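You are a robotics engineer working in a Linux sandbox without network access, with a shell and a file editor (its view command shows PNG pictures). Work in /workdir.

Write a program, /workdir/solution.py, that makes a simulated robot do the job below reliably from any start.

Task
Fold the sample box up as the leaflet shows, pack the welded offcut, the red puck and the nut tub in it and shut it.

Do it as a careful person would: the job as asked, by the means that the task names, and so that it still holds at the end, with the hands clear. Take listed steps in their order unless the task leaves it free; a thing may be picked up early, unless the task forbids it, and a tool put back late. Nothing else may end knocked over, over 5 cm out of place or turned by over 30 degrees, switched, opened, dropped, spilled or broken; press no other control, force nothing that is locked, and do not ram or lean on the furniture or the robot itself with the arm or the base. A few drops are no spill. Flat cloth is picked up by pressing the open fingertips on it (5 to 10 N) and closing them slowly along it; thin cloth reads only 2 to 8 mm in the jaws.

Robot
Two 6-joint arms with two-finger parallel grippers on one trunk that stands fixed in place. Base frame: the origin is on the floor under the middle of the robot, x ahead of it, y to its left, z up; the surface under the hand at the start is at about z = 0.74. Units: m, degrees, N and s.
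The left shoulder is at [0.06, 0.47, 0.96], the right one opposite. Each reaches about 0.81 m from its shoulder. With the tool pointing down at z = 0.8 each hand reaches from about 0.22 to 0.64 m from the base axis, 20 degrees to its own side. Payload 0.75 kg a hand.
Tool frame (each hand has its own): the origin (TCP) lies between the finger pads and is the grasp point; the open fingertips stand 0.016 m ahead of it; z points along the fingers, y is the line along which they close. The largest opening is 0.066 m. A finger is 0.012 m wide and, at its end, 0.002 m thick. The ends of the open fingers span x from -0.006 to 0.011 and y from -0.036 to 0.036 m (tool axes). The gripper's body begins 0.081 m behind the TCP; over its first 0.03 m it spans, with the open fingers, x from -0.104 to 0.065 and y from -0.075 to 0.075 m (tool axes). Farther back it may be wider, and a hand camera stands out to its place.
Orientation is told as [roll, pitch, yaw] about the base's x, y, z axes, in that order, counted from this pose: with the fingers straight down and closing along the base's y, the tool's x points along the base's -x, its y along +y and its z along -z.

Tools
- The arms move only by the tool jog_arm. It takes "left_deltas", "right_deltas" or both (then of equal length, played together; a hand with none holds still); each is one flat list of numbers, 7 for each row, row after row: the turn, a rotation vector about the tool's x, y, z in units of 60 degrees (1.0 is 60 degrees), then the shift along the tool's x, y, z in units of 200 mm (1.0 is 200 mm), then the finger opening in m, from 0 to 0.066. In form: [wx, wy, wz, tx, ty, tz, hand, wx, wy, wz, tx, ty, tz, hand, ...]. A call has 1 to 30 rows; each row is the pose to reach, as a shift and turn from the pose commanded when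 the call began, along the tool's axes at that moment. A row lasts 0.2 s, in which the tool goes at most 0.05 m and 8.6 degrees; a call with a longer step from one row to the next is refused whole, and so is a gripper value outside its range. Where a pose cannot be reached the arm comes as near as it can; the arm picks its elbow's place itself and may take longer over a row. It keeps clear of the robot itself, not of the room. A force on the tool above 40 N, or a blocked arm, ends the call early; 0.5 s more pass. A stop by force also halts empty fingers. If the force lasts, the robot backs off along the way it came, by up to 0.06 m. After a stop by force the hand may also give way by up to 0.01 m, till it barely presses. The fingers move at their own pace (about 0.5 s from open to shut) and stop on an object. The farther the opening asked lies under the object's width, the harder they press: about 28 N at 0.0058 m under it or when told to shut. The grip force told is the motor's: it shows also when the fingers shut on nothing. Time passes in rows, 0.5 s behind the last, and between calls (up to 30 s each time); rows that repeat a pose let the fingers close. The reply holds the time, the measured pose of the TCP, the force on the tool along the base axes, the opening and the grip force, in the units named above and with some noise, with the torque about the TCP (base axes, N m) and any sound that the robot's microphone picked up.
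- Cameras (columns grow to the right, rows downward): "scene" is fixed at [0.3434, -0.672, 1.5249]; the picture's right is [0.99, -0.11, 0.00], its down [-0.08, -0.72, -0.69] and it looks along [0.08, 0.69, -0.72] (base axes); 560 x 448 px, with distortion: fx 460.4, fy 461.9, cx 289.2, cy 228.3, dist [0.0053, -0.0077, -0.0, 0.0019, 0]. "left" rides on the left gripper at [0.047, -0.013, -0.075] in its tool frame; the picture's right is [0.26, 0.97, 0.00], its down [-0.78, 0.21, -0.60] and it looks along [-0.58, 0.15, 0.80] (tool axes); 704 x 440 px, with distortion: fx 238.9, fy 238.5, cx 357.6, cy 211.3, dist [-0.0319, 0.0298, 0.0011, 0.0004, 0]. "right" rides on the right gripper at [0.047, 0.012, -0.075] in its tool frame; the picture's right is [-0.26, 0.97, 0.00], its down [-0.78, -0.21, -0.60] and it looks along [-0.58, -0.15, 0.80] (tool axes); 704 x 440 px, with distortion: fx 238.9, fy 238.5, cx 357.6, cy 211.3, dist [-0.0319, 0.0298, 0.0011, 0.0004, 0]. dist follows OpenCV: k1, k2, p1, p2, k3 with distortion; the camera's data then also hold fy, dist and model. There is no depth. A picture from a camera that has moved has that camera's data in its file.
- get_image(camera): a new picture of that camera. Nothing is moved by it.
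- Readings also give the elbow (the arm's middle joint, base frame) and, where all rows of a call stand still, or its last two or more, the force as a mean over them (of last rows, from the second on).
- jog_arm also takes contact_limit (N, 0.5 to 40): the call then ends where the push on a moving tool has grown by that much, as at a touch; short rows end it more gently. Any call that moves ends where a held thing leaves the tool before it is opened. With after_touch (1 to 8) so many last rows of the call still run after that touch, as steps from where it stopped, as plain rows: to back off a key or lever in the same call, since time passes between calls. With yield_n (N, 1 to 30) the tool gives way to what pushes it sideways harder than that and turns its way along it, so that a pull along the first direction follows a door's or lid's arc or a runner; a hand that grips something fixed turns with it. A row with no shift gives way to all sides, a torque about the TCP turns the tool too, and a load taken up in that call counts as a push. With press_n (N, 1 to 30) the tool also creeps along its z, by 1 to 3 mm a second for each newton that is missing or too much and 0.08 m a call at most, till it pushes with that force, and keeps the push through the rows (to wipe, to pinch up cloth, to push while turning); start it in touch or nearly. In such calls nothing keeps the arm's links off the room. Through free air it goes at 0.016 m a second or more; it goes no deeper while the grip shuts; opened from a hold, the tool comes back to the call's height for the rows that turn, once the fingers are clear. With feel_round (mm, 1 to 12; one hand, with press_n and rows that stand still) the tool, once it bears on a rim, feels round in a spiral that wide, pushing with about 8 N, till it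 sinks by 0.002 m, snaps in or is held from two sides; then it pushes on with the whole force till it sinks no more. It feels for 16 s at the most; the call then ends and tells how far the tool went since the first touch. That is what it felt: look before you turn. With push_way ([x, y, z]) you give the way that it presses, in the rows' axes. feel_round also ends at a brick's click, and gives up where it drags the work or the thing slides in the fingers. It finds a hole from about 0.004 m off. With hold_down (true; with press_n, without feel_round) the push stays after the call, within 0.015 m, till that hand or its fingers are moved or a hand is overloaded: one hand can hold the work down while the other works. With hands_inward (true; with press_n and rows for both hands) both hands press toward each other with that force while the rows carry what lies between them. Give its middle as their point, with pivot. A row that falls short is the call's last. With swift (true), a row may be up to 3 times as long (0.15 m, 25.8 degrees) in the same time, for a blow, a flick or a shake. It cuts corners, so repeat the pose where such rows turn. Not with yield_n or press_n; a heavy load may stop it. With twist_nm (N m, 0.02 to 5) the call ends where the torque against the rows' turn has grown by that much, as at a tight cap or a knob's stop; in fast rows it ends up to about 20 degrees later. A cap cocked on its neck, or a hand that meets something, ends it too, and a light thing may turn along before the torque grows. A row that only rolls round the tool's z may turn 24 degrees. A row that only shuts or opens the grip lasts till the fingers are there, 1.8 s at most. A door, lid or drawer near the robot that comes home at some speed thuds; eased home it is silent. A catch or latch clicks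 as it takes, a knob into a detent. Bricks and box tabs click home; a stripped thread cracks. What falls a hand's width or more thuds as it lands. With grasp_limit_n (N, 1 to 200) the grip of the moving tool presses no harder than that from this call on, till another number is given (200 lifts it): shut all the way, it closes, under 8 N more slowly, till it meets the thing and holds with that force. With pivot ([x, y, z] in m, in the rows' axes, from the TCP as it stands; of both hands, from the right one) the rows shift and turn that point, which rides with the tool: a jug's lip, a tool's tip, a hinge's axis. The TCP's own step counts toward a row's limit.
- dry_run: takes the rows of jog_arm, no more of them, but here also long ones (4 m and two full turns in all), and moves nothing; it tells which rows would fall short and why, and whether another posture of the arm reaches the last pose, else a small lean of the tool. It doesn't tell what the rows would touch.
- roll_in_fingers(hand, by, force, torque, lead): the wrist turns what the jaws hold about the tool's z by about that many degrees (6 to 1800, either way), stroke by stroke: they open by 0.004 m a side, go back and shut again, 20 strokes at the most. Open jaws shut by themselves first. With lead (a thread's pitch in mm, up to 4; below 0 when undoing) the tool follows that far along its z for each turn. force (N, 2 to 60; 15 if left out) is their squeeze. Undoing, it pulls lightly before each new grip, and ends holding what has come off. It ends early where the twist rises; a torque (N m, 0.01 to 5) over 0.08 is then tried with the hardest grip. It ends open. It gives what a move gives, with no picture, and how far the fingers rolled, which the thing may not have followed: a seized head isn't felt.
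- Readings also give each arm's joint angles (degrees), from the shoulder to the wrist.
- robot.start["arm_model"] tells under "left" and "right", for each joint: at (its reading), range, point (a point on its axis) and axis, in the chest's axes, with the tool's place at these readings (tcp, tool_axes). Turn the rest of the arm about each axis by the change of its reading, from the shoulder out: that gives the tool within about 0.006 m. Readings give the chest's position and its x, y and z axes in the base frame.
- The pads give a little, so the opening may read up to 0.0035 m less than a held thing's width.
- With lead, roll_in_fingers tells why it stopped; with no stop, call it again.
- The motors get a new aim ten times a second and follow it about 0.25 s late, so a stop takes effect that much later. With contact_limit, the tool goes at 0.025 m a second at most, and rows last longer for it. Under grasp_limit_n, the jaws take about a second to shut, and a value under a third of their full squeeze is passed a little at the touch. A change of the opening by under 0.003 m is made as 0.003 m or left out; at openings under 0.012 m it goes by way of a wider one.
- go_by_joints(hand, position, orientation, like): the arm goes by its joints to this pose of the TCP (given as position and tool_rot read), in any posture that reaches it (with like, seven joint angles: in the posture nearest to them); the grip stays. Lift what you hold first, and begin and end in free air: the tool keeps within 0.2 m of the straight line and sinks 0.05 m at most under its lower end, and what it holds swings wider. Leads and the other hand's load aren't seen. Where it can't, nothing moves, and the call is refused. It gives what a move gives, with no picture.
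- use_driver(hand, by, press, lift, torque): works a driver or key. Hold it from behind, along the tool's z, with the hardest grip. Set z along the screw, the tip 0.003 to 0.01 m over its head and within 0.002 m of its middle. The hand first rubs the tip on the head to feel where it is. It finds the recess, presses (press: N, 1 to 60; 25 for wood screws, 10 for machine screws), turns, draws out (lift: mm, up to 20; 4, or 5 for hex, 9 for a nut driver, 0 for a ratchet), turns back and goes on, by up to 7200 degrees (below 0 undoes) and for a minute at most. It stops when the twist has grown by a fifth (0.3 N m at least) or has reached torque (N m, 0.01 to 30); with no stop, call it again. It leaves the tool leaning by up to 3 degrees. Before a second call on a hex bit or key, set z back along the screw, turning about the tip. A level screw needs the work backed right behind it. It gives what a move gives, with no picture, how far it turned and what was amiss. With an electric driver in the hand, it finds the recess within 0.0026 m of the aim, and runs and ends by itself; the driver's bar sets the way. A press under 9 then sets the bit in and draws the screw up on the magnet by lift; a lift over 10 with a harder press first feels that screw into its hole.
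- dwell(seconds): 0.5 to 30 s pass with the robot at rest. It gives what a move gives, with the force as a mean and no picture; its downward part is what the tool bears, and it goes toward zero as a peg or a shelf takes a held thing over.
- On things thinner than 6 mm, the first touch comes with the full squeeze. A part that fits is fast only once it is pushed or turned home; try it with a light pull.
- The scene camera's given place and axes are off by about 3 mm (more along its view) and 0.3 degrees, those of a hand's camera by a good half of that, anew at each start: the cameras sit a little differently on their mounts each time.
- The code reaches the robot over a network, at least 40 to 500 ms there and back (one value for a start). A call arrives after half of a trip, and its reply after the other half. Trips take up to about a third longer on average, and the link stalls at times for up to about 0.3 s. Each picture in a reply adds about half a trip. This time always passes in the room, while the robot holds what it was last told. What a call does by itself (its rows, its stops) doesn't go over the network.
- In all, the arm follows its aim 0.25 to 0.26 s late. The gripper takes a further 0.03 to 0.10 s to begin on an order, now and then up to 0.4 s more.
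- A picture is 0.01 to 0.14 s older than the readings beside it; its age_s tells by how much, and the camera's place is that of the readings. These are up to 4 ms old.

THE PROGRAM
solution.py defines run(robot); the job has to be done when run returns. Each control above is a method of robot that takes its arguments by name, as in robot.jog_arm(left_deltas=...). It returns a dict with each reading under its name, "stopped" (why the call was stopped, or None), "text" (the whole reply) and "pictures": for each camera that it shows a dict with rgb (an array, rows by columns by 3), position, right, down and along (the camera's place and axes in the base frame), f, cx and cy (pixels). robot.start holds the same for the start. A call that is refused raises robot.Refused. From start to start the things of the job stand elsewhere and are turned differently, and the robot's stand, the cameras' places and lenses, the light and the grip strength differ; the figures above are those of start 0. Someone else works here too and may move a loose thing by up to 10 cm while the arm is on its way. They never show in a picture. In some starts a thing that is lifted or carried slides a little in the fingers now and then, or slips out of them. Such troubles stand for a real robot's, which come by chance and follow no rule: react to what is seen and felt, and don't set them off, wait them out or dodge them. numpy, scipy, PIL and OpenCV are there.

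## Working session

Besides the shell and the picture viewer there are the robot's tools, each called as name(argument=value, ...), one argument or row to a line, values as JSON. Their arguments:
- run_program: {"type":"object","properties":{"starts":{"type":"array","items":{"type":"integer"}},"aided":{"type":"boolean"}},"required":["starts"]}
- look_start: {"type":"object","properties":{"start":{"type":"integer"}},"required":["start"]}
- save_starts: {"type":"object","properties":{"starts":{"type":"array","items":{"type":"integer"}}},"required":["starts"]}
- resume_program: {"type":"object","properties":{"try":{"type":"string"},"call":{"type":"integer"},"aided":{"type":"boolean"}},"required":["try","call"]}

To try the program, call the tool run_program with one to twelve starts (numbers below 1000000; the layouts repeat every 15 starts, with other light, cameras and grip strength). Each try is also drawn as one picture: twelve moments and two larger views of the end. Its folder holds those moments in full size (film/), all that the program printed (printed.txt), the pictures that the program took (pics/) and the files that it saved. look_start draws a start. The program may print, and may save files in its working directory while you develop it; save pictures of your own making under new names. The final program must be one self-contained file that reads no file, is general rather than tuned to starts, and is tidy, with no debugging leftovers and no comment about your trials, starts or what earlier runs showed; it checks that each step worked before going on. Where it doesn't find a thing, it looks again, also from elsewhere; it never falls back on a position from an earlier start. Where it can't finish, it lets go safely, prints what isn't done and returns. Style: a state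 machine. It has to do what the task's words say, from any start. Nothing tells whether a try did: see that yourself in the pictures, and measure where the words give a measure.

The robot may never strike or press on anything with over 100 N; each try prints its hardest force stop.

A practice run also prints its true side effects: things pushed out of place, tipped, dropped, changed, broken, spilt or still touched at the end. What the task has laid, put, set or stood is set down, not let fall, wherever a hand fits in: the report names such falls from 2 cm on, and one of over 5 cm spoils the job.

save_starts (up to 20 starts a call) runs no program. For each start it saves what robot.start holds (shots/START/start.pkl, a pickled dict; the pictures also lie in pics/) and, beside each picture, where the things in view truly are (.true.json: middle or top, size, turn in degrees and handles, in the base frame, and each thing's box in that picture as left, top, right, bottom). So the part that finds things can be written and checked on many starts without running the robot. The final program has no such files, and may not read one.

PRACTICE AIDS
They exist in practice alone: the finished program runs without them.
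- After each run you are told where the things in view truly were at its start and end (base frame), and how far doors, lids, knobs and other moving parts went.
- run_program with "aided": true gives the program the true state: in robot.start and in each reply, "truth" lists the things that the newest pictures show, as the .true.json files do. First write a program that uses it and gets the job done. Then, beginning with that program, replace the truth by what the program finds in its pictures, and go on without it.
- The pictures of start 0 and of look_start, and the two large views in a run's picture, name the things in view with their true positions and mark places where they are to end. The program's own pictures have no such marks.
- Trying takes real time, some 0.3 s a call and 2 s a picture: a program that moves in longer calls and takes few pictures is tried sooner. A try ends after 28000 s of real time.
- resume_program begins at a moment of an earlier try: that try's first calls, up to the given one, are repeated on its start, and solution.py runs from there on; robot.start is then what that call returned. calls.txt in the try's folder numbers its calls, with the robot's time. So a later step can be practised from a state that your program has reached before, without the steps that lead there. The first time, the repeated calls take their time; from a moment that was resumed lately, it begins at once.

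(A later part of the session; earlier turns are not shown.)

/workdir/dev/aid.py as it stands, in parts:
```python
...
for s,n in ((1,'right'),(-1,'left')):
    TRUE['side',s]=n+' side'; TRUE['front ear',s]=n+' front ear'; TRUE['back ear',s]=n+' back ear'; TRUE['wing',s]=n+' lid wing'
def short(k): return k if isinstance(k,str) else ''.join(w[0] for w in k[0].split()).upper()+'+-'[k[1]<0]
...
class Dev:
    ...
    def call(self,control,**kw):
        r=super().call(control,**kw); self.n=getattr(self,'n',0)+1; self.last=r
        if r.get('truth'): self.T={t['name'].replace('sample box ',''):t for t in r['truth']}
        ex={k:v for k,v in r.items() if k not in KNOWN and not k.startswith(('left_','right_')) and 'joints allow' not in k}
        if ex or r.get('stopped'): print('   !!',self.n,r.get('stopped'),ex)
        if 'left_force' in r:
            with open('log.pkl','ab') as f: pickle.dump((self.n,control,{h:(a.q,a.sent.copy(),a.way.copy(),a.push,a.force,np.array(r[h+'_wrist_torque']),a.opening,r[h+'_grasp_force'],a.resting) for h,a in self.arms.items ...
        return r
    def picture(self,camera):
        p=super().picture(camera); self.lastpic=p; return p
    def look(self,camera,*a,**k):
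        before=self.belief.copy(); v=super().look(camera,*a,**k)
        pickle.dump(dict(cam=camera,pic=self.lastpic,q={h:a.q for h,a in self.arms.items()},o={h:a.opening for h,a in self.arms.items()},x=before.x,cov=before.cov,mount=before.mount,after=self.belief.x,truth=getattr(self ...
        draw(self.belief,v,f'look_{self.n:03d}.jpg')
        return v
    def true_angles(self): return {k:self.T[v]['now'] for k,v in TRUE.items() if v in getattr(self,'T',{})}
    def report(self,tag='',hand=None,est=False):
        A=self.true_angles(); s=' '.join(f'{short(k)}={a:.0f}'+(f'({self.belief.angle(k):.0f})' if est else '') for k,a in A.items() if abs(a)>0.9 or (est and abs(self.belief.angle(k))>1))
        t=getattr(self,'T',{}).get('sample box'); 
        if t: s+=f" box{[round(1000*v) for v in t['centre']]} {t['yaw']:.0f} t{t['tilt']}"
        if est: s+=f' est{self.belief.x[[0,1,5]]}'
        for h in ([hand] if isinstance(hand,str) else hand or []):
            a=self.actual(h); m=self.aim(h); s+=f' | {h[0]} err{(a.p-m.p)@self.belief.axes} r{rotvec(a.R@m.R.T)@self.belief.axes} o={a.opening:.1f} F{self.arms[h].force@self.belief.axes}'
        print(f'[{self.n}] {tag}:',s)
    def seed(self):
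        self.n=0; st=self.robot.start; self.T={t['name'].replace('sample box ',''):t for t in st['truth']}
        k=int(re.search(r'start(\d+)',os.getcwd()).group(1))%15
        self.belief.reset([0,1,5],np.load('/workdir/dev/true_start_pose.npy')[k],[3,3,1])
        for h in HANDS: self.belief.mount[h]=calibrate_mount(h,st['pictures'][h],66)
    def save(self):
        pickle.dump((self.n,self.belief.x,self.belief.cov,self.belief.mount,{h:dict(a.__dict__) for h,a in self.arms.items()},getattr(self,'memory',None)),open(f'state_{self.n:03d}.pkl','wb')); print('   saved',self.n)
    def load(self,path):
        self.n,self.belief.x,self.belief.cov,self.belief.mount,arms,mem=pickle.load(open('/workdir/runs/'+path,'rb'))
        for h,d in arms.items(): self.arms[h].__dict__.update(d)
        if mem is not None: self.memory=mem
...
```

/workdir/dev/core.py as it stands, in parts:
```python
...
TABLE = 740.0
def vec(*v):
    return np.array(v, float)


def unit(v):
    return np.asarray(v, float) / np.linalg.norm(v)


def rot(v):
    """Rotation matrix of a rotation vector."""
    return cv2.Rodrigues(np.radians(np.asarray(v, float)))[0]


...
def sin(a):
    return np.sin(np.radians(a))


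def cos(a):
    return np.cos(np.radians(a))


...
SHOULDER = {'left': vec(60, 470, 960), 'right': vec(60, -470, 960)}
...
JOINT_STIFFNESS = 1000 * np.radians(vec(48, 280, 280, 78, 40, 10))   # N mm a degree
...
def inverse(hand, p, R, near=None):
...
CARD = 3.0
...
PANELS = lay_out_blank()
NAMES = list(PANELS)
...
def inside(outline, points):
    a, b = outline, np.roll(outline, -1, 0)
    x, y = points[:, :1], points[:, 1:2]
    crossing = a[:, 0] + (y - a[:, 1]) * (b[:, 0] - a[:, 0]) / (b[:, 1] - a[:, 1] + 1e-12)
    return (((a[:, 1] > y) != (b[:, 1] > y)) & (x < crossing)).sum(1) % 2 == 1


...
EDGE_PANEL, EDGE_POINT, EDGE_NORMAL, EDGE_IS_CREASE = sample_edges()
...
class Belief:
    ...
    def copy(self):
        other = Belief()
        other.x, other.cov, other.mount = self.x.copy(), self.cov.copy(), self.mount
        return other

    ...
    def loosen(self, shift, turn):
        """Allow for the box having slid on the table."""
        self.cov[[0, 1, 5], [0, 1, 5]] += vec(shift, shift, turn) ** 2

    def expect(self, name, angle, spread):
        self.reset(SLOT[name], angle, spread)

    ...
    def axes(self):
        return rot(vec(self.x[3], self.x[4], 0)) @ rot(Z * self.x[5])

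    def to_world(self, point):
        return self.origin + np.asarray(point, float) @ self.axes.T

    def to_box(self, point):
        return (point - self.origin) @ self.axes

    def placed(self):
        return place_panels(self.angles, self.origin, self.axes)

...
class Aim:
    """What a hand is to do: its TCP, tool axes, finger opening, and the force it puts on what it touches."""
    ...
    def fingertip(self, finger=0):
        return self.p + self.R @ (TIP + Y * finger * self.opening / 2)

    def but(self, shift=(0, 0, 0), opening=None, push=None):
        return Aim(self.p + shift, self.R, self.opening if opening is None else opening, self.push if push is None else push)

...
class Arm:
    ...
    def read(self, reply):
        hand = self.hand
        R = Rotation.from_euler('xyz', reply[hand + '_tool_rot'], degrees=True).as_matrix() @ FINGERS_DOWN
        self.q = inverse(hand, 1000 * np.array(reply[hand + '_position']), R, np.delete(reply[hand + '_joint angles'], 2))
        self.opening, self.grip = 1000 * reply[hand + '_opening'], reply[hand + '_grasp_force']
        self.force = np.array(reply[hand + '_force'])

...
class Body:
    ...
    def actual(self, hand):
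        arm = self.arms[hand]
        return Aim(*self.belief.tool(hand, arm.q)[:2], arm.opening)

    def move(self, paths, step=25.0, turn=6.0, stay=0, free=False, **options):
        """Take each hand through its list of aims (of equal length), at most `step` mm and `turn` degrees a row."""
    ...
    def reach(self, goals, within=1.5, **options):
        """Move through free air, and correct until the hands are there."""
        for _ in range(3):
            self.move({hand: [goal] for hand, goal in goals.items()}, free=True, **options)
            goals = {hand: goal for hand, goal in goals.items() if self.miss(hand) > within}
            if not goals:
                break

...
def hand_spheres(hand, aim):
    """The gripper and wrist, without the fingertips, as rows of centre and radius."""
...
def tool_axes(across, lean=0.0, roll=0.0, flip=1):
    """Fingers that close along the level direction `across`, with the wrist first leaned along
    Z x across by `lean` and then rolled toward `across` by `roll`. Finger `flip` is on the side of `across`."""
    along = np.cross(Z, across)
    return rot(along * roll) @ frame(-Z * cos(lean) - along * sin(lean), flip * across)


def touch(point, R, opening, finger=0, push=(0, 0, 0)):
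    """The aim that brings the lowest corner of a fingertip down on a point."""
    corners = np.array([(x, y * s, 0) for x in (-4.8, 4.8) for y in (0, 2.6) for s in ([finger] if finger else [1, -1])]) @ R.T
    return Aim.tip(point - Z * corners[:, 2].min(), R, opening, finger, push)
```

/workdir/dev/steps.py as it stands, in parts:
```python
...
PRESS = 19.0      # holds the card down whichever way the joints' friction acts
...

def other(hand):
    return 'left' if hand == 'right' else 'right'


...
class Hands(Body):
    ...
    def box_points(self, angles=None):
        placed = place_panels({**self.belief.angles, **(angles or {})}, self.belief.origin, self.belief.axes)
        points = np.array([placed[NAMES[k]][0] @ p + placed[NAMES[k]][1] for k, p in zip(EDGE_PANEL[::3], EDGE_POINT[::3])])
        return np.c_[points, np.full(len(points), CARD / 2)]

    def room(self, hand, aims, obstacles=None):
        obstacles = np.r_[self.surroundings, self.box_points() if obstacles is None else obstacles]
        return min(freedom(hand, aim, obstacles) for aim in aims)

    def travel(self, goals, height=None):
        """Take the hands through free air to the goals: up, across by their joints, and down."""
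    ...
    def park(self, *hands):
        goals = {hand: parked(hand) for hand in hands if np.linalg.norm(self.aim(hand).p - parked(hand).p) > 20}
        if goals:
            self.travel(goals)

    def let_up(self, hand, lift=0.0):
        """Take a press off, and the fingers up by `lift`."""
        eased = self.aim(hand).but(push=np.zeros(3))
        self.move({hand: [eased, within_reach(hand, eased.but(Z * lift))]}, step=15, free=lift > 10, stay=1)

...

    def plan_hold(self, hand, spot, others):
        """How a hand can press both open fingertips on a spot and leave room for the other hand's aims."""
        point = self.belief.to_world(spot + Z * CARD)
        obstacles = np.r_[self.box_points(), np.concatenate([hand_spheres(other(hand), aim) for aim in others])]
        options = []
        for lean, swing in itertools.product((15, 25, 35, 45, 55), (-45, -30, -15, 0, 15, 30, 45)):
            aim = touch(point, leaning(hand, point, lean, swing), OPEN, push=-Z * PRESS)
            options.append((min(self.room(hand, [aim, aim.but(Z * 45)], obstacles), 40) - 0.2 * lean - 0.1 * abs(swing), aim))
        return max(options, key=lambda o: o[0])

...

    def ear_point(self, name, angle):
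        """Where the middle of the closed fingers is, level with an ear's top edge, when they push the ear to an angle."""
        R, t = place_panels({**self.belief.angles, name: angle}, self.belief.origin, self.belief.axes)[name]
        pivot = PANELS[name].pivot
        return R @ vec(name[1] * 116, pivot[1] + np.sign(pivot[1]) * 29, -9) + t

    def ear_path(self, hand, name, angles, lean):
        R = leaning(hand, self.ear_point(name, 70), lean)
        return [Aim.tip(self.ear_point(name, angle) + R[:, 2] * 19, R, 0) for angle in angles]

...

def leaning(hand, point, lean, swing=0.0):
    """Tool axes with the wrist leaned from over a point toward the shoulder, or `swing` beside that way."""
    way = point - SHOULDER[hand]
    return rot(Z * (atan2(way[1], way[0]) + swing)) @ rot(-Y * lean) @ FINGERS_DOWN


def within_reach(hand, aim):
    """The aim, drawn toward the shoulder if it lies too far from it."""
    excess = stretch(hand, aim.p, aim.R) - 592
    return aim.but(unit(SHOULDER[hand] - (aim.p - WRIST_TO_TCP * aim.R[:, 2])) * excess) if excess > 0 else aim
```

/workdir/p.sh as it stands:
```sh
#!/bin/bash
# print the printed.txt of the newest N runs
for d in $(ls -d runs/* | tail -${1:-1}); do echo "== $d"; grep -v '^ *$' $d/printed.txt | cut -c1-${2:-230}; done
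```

```bash
cd /workdir; cat > solution.py <<'EOF'
import sys; sys.path.insert(0,'/workdir/dev')
from aid import *
from steps import *
class D(Dev,Hands): pass
def run(robot):
    try: job(robot)
    except Trouble as e: print('TROUBLE',e)
    print(' '*3000)
def job(robot):
    b=D(robot); b.load('021_start13/state_021.pkl'); B=b.belief
    h='right'; g='left'; n=('front ear',-1)
    b.park(h)
    R=tool_axes(B.axes@X,32,0,1)
    if inverse(g,B.to_world([-84,35,20]),R)[5].__abs__()>100: R=tool_axes(B.axes@X,32,0,-1)
    if R[1,2]>0: print('wrong lean'); R=tool_axes(B.axes@X,-32,0,1)
    H=lambda z,o,p=0: touch(B.to_world([-85,35,z]),R,o,0,-Z*p)
    print(inverse(g,H(3,40).p,R),b.room(g,[H(3,40)]))
    b.travel({g:H(55,45)}); b.look(g); b.reach({g:H(8,45)},within=2)
    b.move({g:[H(8,0)]},stay=1); b.move({g:[H(3,0),H(3,0,15)]},step=4,stay=1); B.loosen(2,1); B.expect(('side',-1),88,5); b.look(g); b.report('held',g,True); b.save()
    P=lambda e: b.ear_path(h,n,[e],20)[0]
    b.travel({h:P(-16).but(Z*40)}); b.look(h); b.reach({h:P(-16)},within=2,step=15)
    path=[P(e) for e in (-8,0,8,16,24,32,40,50,60,75,90,105,120,135,150,165)]
    for a in path:
        b.move({h:[a]},step=5); arm=b.arms[h]; c=b.actual(h)
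        r=(c.fingertip()-SHOULDER[h]); t=unit(np.cross(Z,r))@B.axes; T=(arm.sent[0]-arm.q[0])*JOINT_STIFFNESS[0]/np.linalg.norm(r[:2])
        A=b.true_angles(); e=A.get(n,np.nan); nn=vec(cos(e),sin(e),0)
        print(b.n,f'ear {e:.1f} side {A.get(("side",-1),0):.1f} T={T:.2f} t.n={t@nn:.2f}',B.to_box(c.fingertip()),b.T['sample box']['centre'])
    b.move({h:[P(120),P(110).but(Z*45)]},free=True); b.report('off'); b.picture('scene')
EOF
```

```text
(no output)
```

resume_program(
  try="021_start13",
  call=21,
  aided=true,
)

```text
start 13: the program ran to its end; ended at 75 s after 30 calls; force stops 0; side effects: labbox left side is still touched; picture: runs/032_start13/film.png
truly, at the start (base frame, m): sample box middle [0.418, -0.005, 0.741], turned -11.0 degrees; welded offcut middle [0.452, -0.307, 0.751], turned 140.0 degrees; sample box inside top [0.418, -0.003, 0.743], turned -11.0 degrees; red puck middle [0.405, -0.23, 0.75], turned -86.0 degrees; nut tub middle [0.454, 0.294, 0.753], turned -41.0 degrees; sample box left back ear middle [0.333, 0.091, 0.741], turned to 0.0 degrees (shut 90.0, open 0.0); sample box left lid wing middle [0.357, 0.163, 0.741], turned to 0.0 degrees (shut 90.0, open 0.0); sample box left side middle [0.317, 0.015, 0.741], turned to 0.0 degrees (shut 90.0, open 0.0); sample box back wall middle [0.433, 0.071, 0.741], turned to -0.0 degrees (shut 90.0, open 0.0); sample box inner wall middle [0.394, -0.124, 0.741], turned to 0.0 degrees (shut 90.0, open 0.0); sample box lid middle [0.447, 0.142, 0.741], turned to -0.0 degrees (shut 90.0, open 0.0); sample box wall top middle [0.398, -0.103, 0.741], turned to -0.0 degrees (shut 90.0, open 0.0); sample box front wall middle [0.402, -0.081, 0.741], turned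 to -0.0 degrees (shut 90.0, open 0.0); sample box lid flap middle [0.461, 0.209, 0.741], turned to 0.0 degrees (shut 90.0, open 0.0); sample box left front ear middle [0.302, -0.062, 0.741], turned to 0.0 degrees (shut 90.0, open 0.0); sample box right front ear middle [0.503, -0.102, 0.741], turned to -0.0 degrees (shut 90.0, open 0.0)
truly, at the end (base frame, m): sample box middle [0.417, -0.006, 0.741], turned -11.0 degrees; welded offcut middle [0.452, -0.307, 0.751], turned 140.0 degrees; sample box inside top [0.417, -0.004, 0.743], turned -11.0 degrees; sample box left back ear middle [0.349, 0.086, 0.76], turned to -0.1 degrees (shut 90.0, open 0.0); sample box left side middle [0.334, 0.011, 0.76], turned to 89.6 degrees (shut 90.0, open 0.0); sample box left front ear middle [0.344, -0.053, 0.76], turned to 77.8 degrees (shut 90.0, open 0.0); sample box back wall middle [0.432, 0.07, 0.742], turned to 0.1 degrees (shut 90.0, open 0.0); sample box front wall middle [0.401, -0.082, 0.742], turned to 0.2 degrees (shut 90.0, open 0.0); sample box wall top middle [0.397, -0.104, 0.742], turned to 0.0 degrees (shut 90.0, open 0.0); sample box left lid wing middle [0.355, 0.162, 0.742], turned to 0.0 degrees (shut 90.0, open 0.0); sample box inner wall middle [0.393, -0.125, 0.742], turned to 0.0 degrees (shut 90.0, open 0.0); sample box lid middle [0.446, 0.142, 0.742], turned to -0.0 degrees (shut 90.0, open 0.0); sample box right front ear middle [0.502, -0.103, 0.742], turned to 0.2 degrees (shut 90.0, open 0.0); sample box right side middle [0.517, -0.026, 0.742], turned to 0.0 degrees (shut 90.0, open 0.0); sample box right back ear middle [0.532, 0.05, 0.742], turned to 0.1 degrees (shut 90.0, open 0.0); sample box lid flap middle [0.459, 0.208, 0.742],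 turned to -0.0 degrees (shut 90.0, open 0.0)
truly, parts that move: sample box left back ear turns from 90 (shut) to 0 (open) degrees: 0 at the start, -0.1 to 0 on the way, -0.1 at the end; sample box left lid wing turns from 90 (shut) to 0 (open) degrees: 0 at the start, 0 to 0 on the way, 0 at the end; sample box left side turns from 90 (shut) to 0 (open) degrees: 0 at the start, 0 to 90.1 on the way, 89.6 at the end; sample box back wall turns from 90 (shut) to 0 (open) degrees: -0 at the start, -0 to 0.1 on the way, 0.1 at the end; sample box inner wall turns from 90 (shut) to 0 (open) degrees: 0 at the start, 0 to 0 on the way, 0 at the end; sample box lid turns from 90 (shut) to 0 (open) degrees: -0 at the start, -0 to -0 on the way, -0 at the end; sample box wall top turns from 90 (shut) to 0 (open) degrees: -0 at the start, -0 to -0 on the way, 0 at the end; sample box front wall turns from 90 (shut) to 0 (open) degrees: -0 at the start, -0 to 0.2 on the way, 0.2 at the end
```

```bash
cd /workdir; ./p.sh
```

```text
== runs/032_start13
[ 45.9  39.2  99.1  52.1  33.8 -98.1] 25.964437963516964
[29] held: S-=90(88) box[416, -6, 741] -11 t0 est[417.7  -4.3 -11.2] | l err[ 0.3 -0.6  3. ] r[-0.2 -0.3 -0.1] o=1.8 F[-4.   3.2 13.4]
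   saved 29
34 ear 1.5 side 89.6 T=-0.16 t.n=-0.93 [-96.  -77.3  14.3] [0.416, -0.006, 0.741]
35 ear 2.7 side 89.6 T=-0.92 t.n=-0.92 [-95.5 -77.5  14.3] [0.416, -0.006, 0.741]
36 ear 8.9 side 89.7 T=-1.22 t.n=-0.87 [-93.  -78.5  14.3] [0.416, -0.006, 0.741]
37 ear 20.8 side 89.8 T=-1.02 t.n=-0.74 [-87.8 -77.8  16.4] [0.416, -0.006, 0.741]
38 ear 30.4 side 89.9 T=-1.05 t.n=-0.62 [-84.2 -76.7  16.9] [0.416, -0.006, 0.741]
39 ear 36.5 side 89.9 T=-1.47 t.n=-0.53 [-81.5 -75.9  16.9] [0.416, -0.006, 0.741]
40 ear 45.8 side 90.0 T=-1.19 t.n=-0.37 [-76.4 -75.6  17.2] [0.416, -0.006, 0.741]
41 ear 57.4 side 90.0 T=-0.36 t.n=-0.16 [-68.2 -75.1  16.5] [0.416, -0.006, 0.741]
42 ear 67.5 side 89.9 T=-0.14 t.n=0.02 [-63.  -72.6  17. ] [0.417, -0.006, 0.741]
43 ear 85.8 side 89.9 T=-0.20 t.n=0.34 [-57.9 -66.1  16.5] [0.417, -0.006, 0.741]
44 ear 100.8 side 89.9 T=-0.24 t.n=0.57 [-54.7 -59.6  17.1] [0.417, -0.006, 0.741]
45 ear 109.8 side 89.9 T=0.35 t.n=0.69 [-49.8 -52.6  17.9] [0.417, -0.006, 0.741]
46 ear 120.4 side 89.9 T=0.56 t.n=0.81 [-49.4 -44.5  18. ] [0.417, -0.006, 0.741]
47 ear 131.2 side 89.9 T=0.49 t.n=0.90 [-51.7 -36.9  17.4] [0.417, -0.006, 0.741]
48 ear 144.7 side 89.8 T=0.57 t.n=0.98 [-55.2 -29.2  17.4] [0.417, -0.006, 0.741]
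49 ear 150.3 side 89.8 T=1.59 t.n=0.99 [-56.2 -27.4  16.7] [0.417, -0.006, 0.741]
[50] off: S-=90 FE-=78 box[417, -6, 741] -11 t0
```

```bash
cd /workdir
python3 - <<'EOF'
p='/workdir/dev/steps.py'; s=open(p).read()
i=s.index("    def plan_hold("); j=s.index("    def ear_point(")
new='''    def pin_aims(self, hand, spot):
        """The ways in which a hand's closed fingers can press on a spot of the card, each with its cost."""
        point = self.belief.to_world(spot + Z * CARD)
        for lean, swing, spin in itertools.product((0, 15, 25, 35, 45), (0, -30, 30, -60, 60), (0, -45, 45)):
            if lean or not swing:
                R = leaning(hand, point, lean, swing) @ rot(Z * spin)
                yield 0.25 * lean + 0.05 * abs(swing) + 0.05 * abs(spin), touch(point, R, 0, push=-Z * PRESS)

    def plan_pin(self, hand, spots, obstacles):
        options = [(min(self.room(hand, [aim, aim.but(Z * 45)], obstacles), 30) - cost, aim)
                   for spot in spots for cost, aim in self.pin_aims(hand, spot)]
        return max(options, key=lambda o: o[0])

    def approach(self, hand, aim, height):
        """Bring a hand over an aim and look; returns the aim, moved along with what the look has corrected."""
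        before = self.belief.copy()
        self.travel({hand: within_reach(hand, aim.but(Z * height, push=np.zeros(3)))})
        self.look(hand)
        return follow(aim, before, self.belief)

    def press(self, hand, aim):
        aim = self.approach(hand, aim, 45)
        eased = aim.but(push=np.zeros(3))
        self.reach({hand: eased.but(Z * 7)}, within=2.5, step=15)
        self.move({hand: [eased, aim]}, step=4, stay=1)
        self.report('pressed', hand)

    def pinch_aims(self, hand, spot, normal):
        """The ways in which a hand can take an upright panel between its fingers, each with its cost."""
        for lean, flip in itertools.product((0, -12, 12, -24, 24, -36, 36), (1, -1)):
            yield 0.3 * abs(lean), touch(self.belief.to_world(spot), tool_axes(self.belief.axes @ normal, lean, 0, flip), 0)

    def pinch(self, hand, aim, opening=45):
        aim = self.approach(hand, aim.but(opening=opening), 50)
        self.reach({hand: aim}, within=2, step=15)
        self.move({hand: [aim.but(opening=0)]}, stay=1)
        self.report('pinched', hand)

    def swing(self, aim, name, angles, share):
        """The aims that carry a pinched point round a hinge, away from the panel that is pinned flat."""
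        pivot, axis = self.belief.to_world(PANELS[name].pivot), self.belief.axes @ PANELS[name].axis
        return [Aim(pivot + rot(axis * angle) @ (aim.p - pivot), rot(axis * angle * share) @ aim.R, aim.opening) for angle in angles]

    def tilted_points(self, name, angle):
        pivot, axis = self.belief.to_world(PANELS[name].pivot), self.belief.axes @ PANELS[name].axis
        points = self.box_points()
        tilted = pivot + (points[:, :3] - pivot) @ rot(axis * angle).T
        return np.r_[points, np.c_[tilted, points[:, 3]][tilted[:, 2] > TABLE]]

'''
s=s[:i]+new+s[j:]
s=s.replace('''def leaning(''','''def follow(aim, before, after):
    """The aim that lies to the box now as it did before."""
    return Aim(after.to_world(before.to_box(aim.p)), after.axes @ before.axes.T @ aim.R, aim.opening, aim.push)


def leaning(''')
s=s.replace('''        points = np.array([placed[NAMES[k]][0] @ p + placed[NAMES[k]][1] for k, p in zip(EDGE_PANEL[::3], EDGE_POINT[::3])])
''','''        points = np.concatenate([SURFACE[name] @ R.T + t for name, (R, t) in placed.items()])
''')
s=s.replace('''def other(hand)''','''def surface_points(number, spacing=22):
    grid = np.mgrid[-121:121:spacing, -141:233:spacing].reshape(2, -1).T
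    grid = grid[inside(PANELS[NAMES[number]].outline, grid)]
    return np.r_[np.c_[grid, np.full(len(grid), CARD / 2)], EDGE_POINT[EDGE_PANEL == number][::4]]


SURFACE = {name: surface_points(number) for number, name in enumerate(NAMES)}


def other(hand)''')
open(p,'w').write(s)
EOF
cat > solution.py <<'EOF'
import sys; sys.path.insert(0,'/workdir/dev')
from aid import *
from steps import *
class D(Dev,Hands): pass
def run(robot):
    try: job(robot)
    except Trouble as e: print('TROUBLE',e)
    print(' '*3000)
def job(robot):
    b=D(robot); b.load('032_start13/state_029.pkl'); B=b.belief
    h='right'; g='left'; n=('side',1)
    b.let_up(g,4); grip=b.aim(g)
    path=b.swing(grip,n,-np.linspace(0,55,8),0.3)
    print('room',b.room(g,path,np.zeros((0,4))))
    obst=np.r_[b.tilted_points(n,-55),np.concatenate([hand_spheres(g,a) for a in path[::2]+path[-1:]])]
    room,aim=b.plan_pin(h,[vec(91,y,0) for y in (-35,-10,15)],obst); print('pin room',room,aim.R[:,2],B.to_box(aim.fingertip()))
    b.press(h,aim); b.save()
    for a in path[1:]:
        b.move({g:[a]},step=12); b.report('swing',[g,h])
    b.picture('scene')
    b.move({g:path[::-1]},step=15,stay=1); b.report('back',[g,h])
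    b.let_up(h,50); B.loosen(4,2); B.expect(n,22,8); b.look(h); b.report('rest',g,True); b.save()
EOF
```

```text
(no output)
```

resume_program(
  try="032_start13",
  call=29,
  aided=true,
)

```text
start 13: the program ran to its end; ended at 77 s after 17 calls; force stops 0; side effects: labbox left side is still touched; picture: runs/033_start13/film.png
truly, at the start (base frame, m): sample box middle [0.418, -0.005, 0.741], turned -11.0 degrees; welded offcut middle [0.452, -0.307, 0.751], turned 140.0 degrees; sample box inside top [0.418, -0.003, 0.743], turned -11.0 degrees; red puck middle [0.405, -0.23, 0.75], turned -86.0 degrees; nut tub middle [0.454, 0.294, 0.753], turned -41.0 degrees; sample box left back ear middle [0.333, 0.091, 0.741], turned to 0.0 degrees (shut 90.0, open 0.0); sample box left lid wing middle [0.357, 0.163, 0.741], turned to 0.0 degrees (shut 90.0, open 0.0); sample box left side middle [0.317, 0.015, 0.741], turned to 0.0 degrees (shut 90.0, open 0.0); sample box back wall middle [0.433, 0.071, 0.741], turned to -0.0 degrees (shut 90.0, open 0.0); sample box inner wall middle [0.394, -0.124, 0.741], turned to 0.0 degrees (shut 90.0, open 0.0); sample box lid middle [0.447, 0.142, 0.741], turned to -0.0 degrees (shut 90.0, open 0.0); sample box wall top middle [0.398, -0.103, 0.741], turned to -0.0 degrees (shut 90.0, open 0.0); sample box front wall middle [0.402, -0.081, 0.741], turned to -0.0 degrees (shut 90.0, open 0.0); sample box lid flap middle [0.461, 0.209, 0.741], turned to 0.0 degrees (shut 90.0, open 0.0); sample box left front ear middle [0.302, -0.062, 0.741], turned to 0.0 degrees (shut 90.0, open 0.0); sample box right front ear middle [0.503, -0.102, 0.741], turned to -0.0 degrees (shut 90.0, open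 0.0)
truly, at the end (base frame, m): sample box middle [0.416, -0.005, 0.742], turned -12.0 degrees; welded offcut middle [0.452, -0.307, 0.751], turned 140.0 degrees; sample box inside top [0.416, -0.003, 0.744], turned -12.0 degrees; nut tub middle [0.454, 0.294, 0.753], turned -41.0 degrees; sample box left back ear middle [0.35, 0.088, 0.761], turned to 0.5 degrees (shut 90.0, open 0.0); sample box left side middle [0.334, 0.012, 0.761], turned to 89.4 degrees (shut 90.0, open 0.0); sample box right front ear middle [0.499, -0.102, 0.747], turned to 1.4 degrees (shut 90.0, open 0.0); sample box right side middle [0.516, -0.026, 0.747], turned to 17.3 degrees (shut 90.0, open 0.0); sample box back wall middle [0.432, 0.071, 0.742], turned to -0.0 degrees (shut 90.0, open 0.0); sample box left lid wing middle [0.356, 0.164, 0.743], turned to 0.0 degrees (shut 90.0, open 0.0); sample box left front ear middle [0.317, -0.064, 0.761], turned to -0.7 degrees (shut 90.0, open 0.0); sample box front wall middle [0.4, -0.081, 0.742], turned to 1.2 degrees (shut 90.0, open 0.0); sample box wall top middle [0.396, -0.102, 0.743], turned to 0.0 degrees (shut 90.0, open 0.0); sample box right back ear middle [0.531, 0.05, 0.747], turned to 0.1 degrees (shut 90.0, open 0.0); sample box lid middle [0.447, 0.142, 0.743], turned to 0.5 degrees (shut 90.0, open 0.0); sample box inner wall middle [0.391, -0.123, 0.743], turned to 0.0 degrees (shut 90.0, open 0.0)
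truly, parts that move: sample box left back ear turns from 90 (shut) to 0 (open) degrees: 0 at the start, -0.1 to 2.3 on the way, 0.5 at the end; sample box left lid wing turns from 90 (shut) to 0 (open) degrees: 0 at the start, 0 to 0 on the way, 0 at the end; sample box left side turns from 90 (shut) to 0 (open) degrees: 0 at the start, 0 to 90.1 on the way, 89.4 at the end; sample box back wall turns from 90 (shut) to 0 (open) degrees: -0 at the start, -0 to 4.7 on the way, -0 at the end; sample box inner wall turns from 90 (shut) to 0 (open) degrees: 0 at the start, 0 to 0 on the way, 0 at the end; sample box lid turns from 90 (shut) to 0 (open) degrees: -0 at the start, -0 to 5.2 on the way, 0.5 at the end; sample box wall top turns from 90 (shut) to 0 (open) degrees: -0 at the start, -0 to -0 on the way, 0 at the end; sample box front wall turns from 90 (shut) to 0 (open) degrees: -0 at the start, -0 to 3.1 on the way, 1.2 at the end
```

```bash
cd /workdir; ./p.sh 1 300
```

```text
== runs/033_start13
room 23.280534761985564
pin room 1.4594764806921745 [ 0.1  0.2 -1. ] [ 91.  -35.    4.4]
[35] pressed: S+=2 S-=88 box[416, -7, 744] -12 t2 | r err[-0.6 -1.5 -0.6] r[-0.   0.4 -0. ] o=0.0 F[11.8 16.  13.3]
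   saved 35
[36] swing: front=1 back=2 S+=9 S-=83 box[417, -8, 754] -12 t9 | l err[-2.2 -3.8  1.8] r[-0.1 -0.6 -0.6] o=1.8 F[ 1.  -3.5 -9.5] | r err[-0.7 -1.5 -0.6] r[ 0.   0.5 -0. ] o=0.0 F[10.6 15.4 13. ]
[37] swing: front=2 back=3 lid=2 S+=16 W+=2 S-=79 box[419, -8, 765] -11 t16 | l err[-4.2 -4.3  0.5] r[-0.   0.  -0.6] o=1.8 F[ -0.9  -1.8 -10.1] | r err[-0.7 -1.5 -0.6] r[ 0.   0.5 -0. ] o=0.0 F[10.3 13.3 12.8]
[38] swing: front=3 back=4 lid=4 S+=23 W+=4 S-=74 box[422, -9, 775] -11 t23 | l err[-7.1 -5.  -0.3] r[ 0.1  0.3 -0.6] o=1.8 F[-5.8  2.7 -4.9] | r err[-0.7 -1.7 -0.6] r[-0.   0.4  0.1] o=0.0 F[ 9.7 12.2 13.4]
[39] swing: front=3 back=4 lid=5 S+=29 S-=71 box[427, -11, 784] -11 t30 | l err[-10.3  -6.1  -1.5] r[ 0.4  1.2 -1. ] o=1.9 F[-18.5   9.    2.8] | r err[-0.6 -1.8 -0.3] r[-0.   0.4  0.1] o=0.0 F[ 9.5 11.8 14.3]
[40] swing: front=3 back=4 lid=5 S+=36 FE+=2 S-=67 BE-=1 box[432, -13, 794] -10 t37 | l err[-12.8  -8.    0.2] r[ 0.8  1.8 -1.2] o=1.9 F[-23.5  12.6   7.7] | r err[-0.2 -1.7  0.2] r[0.  0.5 0. ] o=0.0 F[ 8.7 10.3 14.4]
[41] swing: front=3 back=4 lid=5 S+=44 FE+=2 S-=62 FE-=1 BE-=2 box[440, -15, 803] -9 t45 | l err[-14.7 -10.1   3.9] r[ 0.3  1.4 -1.3] o=2.0 F[-25.4  12.8   8.2] | r err[ 0.1 -1.9  0.5] r[ 0.1  0.4 -0.1] o=0.0 F[ 7.8  9.4 14.8]
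[42] swing: front=3 back=5 lid=5 S+=52 FE+=3 S-=55 FE-=2 BE-=2 box[450, -18, 813] -8 t54 | l err[-13.7 -12.2  10. ] r[-0.1  1.2 -1.1] o=2.0 F[-24.   11.4  10. ] | r err[ 0.6 -2.2  1. ] r[ 0.1  0.4 -0.3] o=0.0 F[ 7.   7.8 13.7]
[44] back: front=1 S+=12 FE+=1 S-=88 box[417, -7, 743] -12 t1 | l err[ 1.  -1.5  2.1] r[-0.2 -0.5 -1. ] o=1.9 F[ 4.9 -2.4  5.3] | r err[-0.8 -2.2 -0.3] r[-0.   0.5  0.1] o=0.0 F[ 3.8  5.  15.8]
[46] rest: front=1(-0) S+=17(18) FE+=1(0) S-=89(90) box[416, -5, 742] -12 t0 est[415.7  -5.5 -12. ] | l err[-0.3 -0.7  0. ] r[-0.1 -0.2 -0.8] o=1.8 F[ 0.3 -0.4  3.5]
   saved 46
```

```bash
cd /workdir; ls; ls dev; wc -l dev/*.py
```

```text
dev
p.sh
pics
runs
shots
solution.py
start0
v
__pycache__
aid.py
ba.py
ba2.py
ba_views.pkl
bot.py
cam.py
core.py
fing.py
fing2.py
flat.py
kin.py
lg.py
lib.py
mont.py
steps.py
t1.py
t2.py
t3.py
t4.py
true_start_pose.npy
   62 dev/aid.py
   23 dev/ba.py
   55 dev/ba2.py
   95 dev/bot.py
   26 dev/cam.py
  698 dev/core.py
   52 dev/fing.py
   18 dev/fing2.py
   40 dev/flat.py
   26 dev/kin.py
   13 dev/lg.py
   71 dev/lib.py
   10 dev/mont.py
  236 dev/steps.py
    9 dev/t1.py
   11 dev/t2.py
   22 dev/t3.py
   16 dev/t4.py
 1483 total
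```

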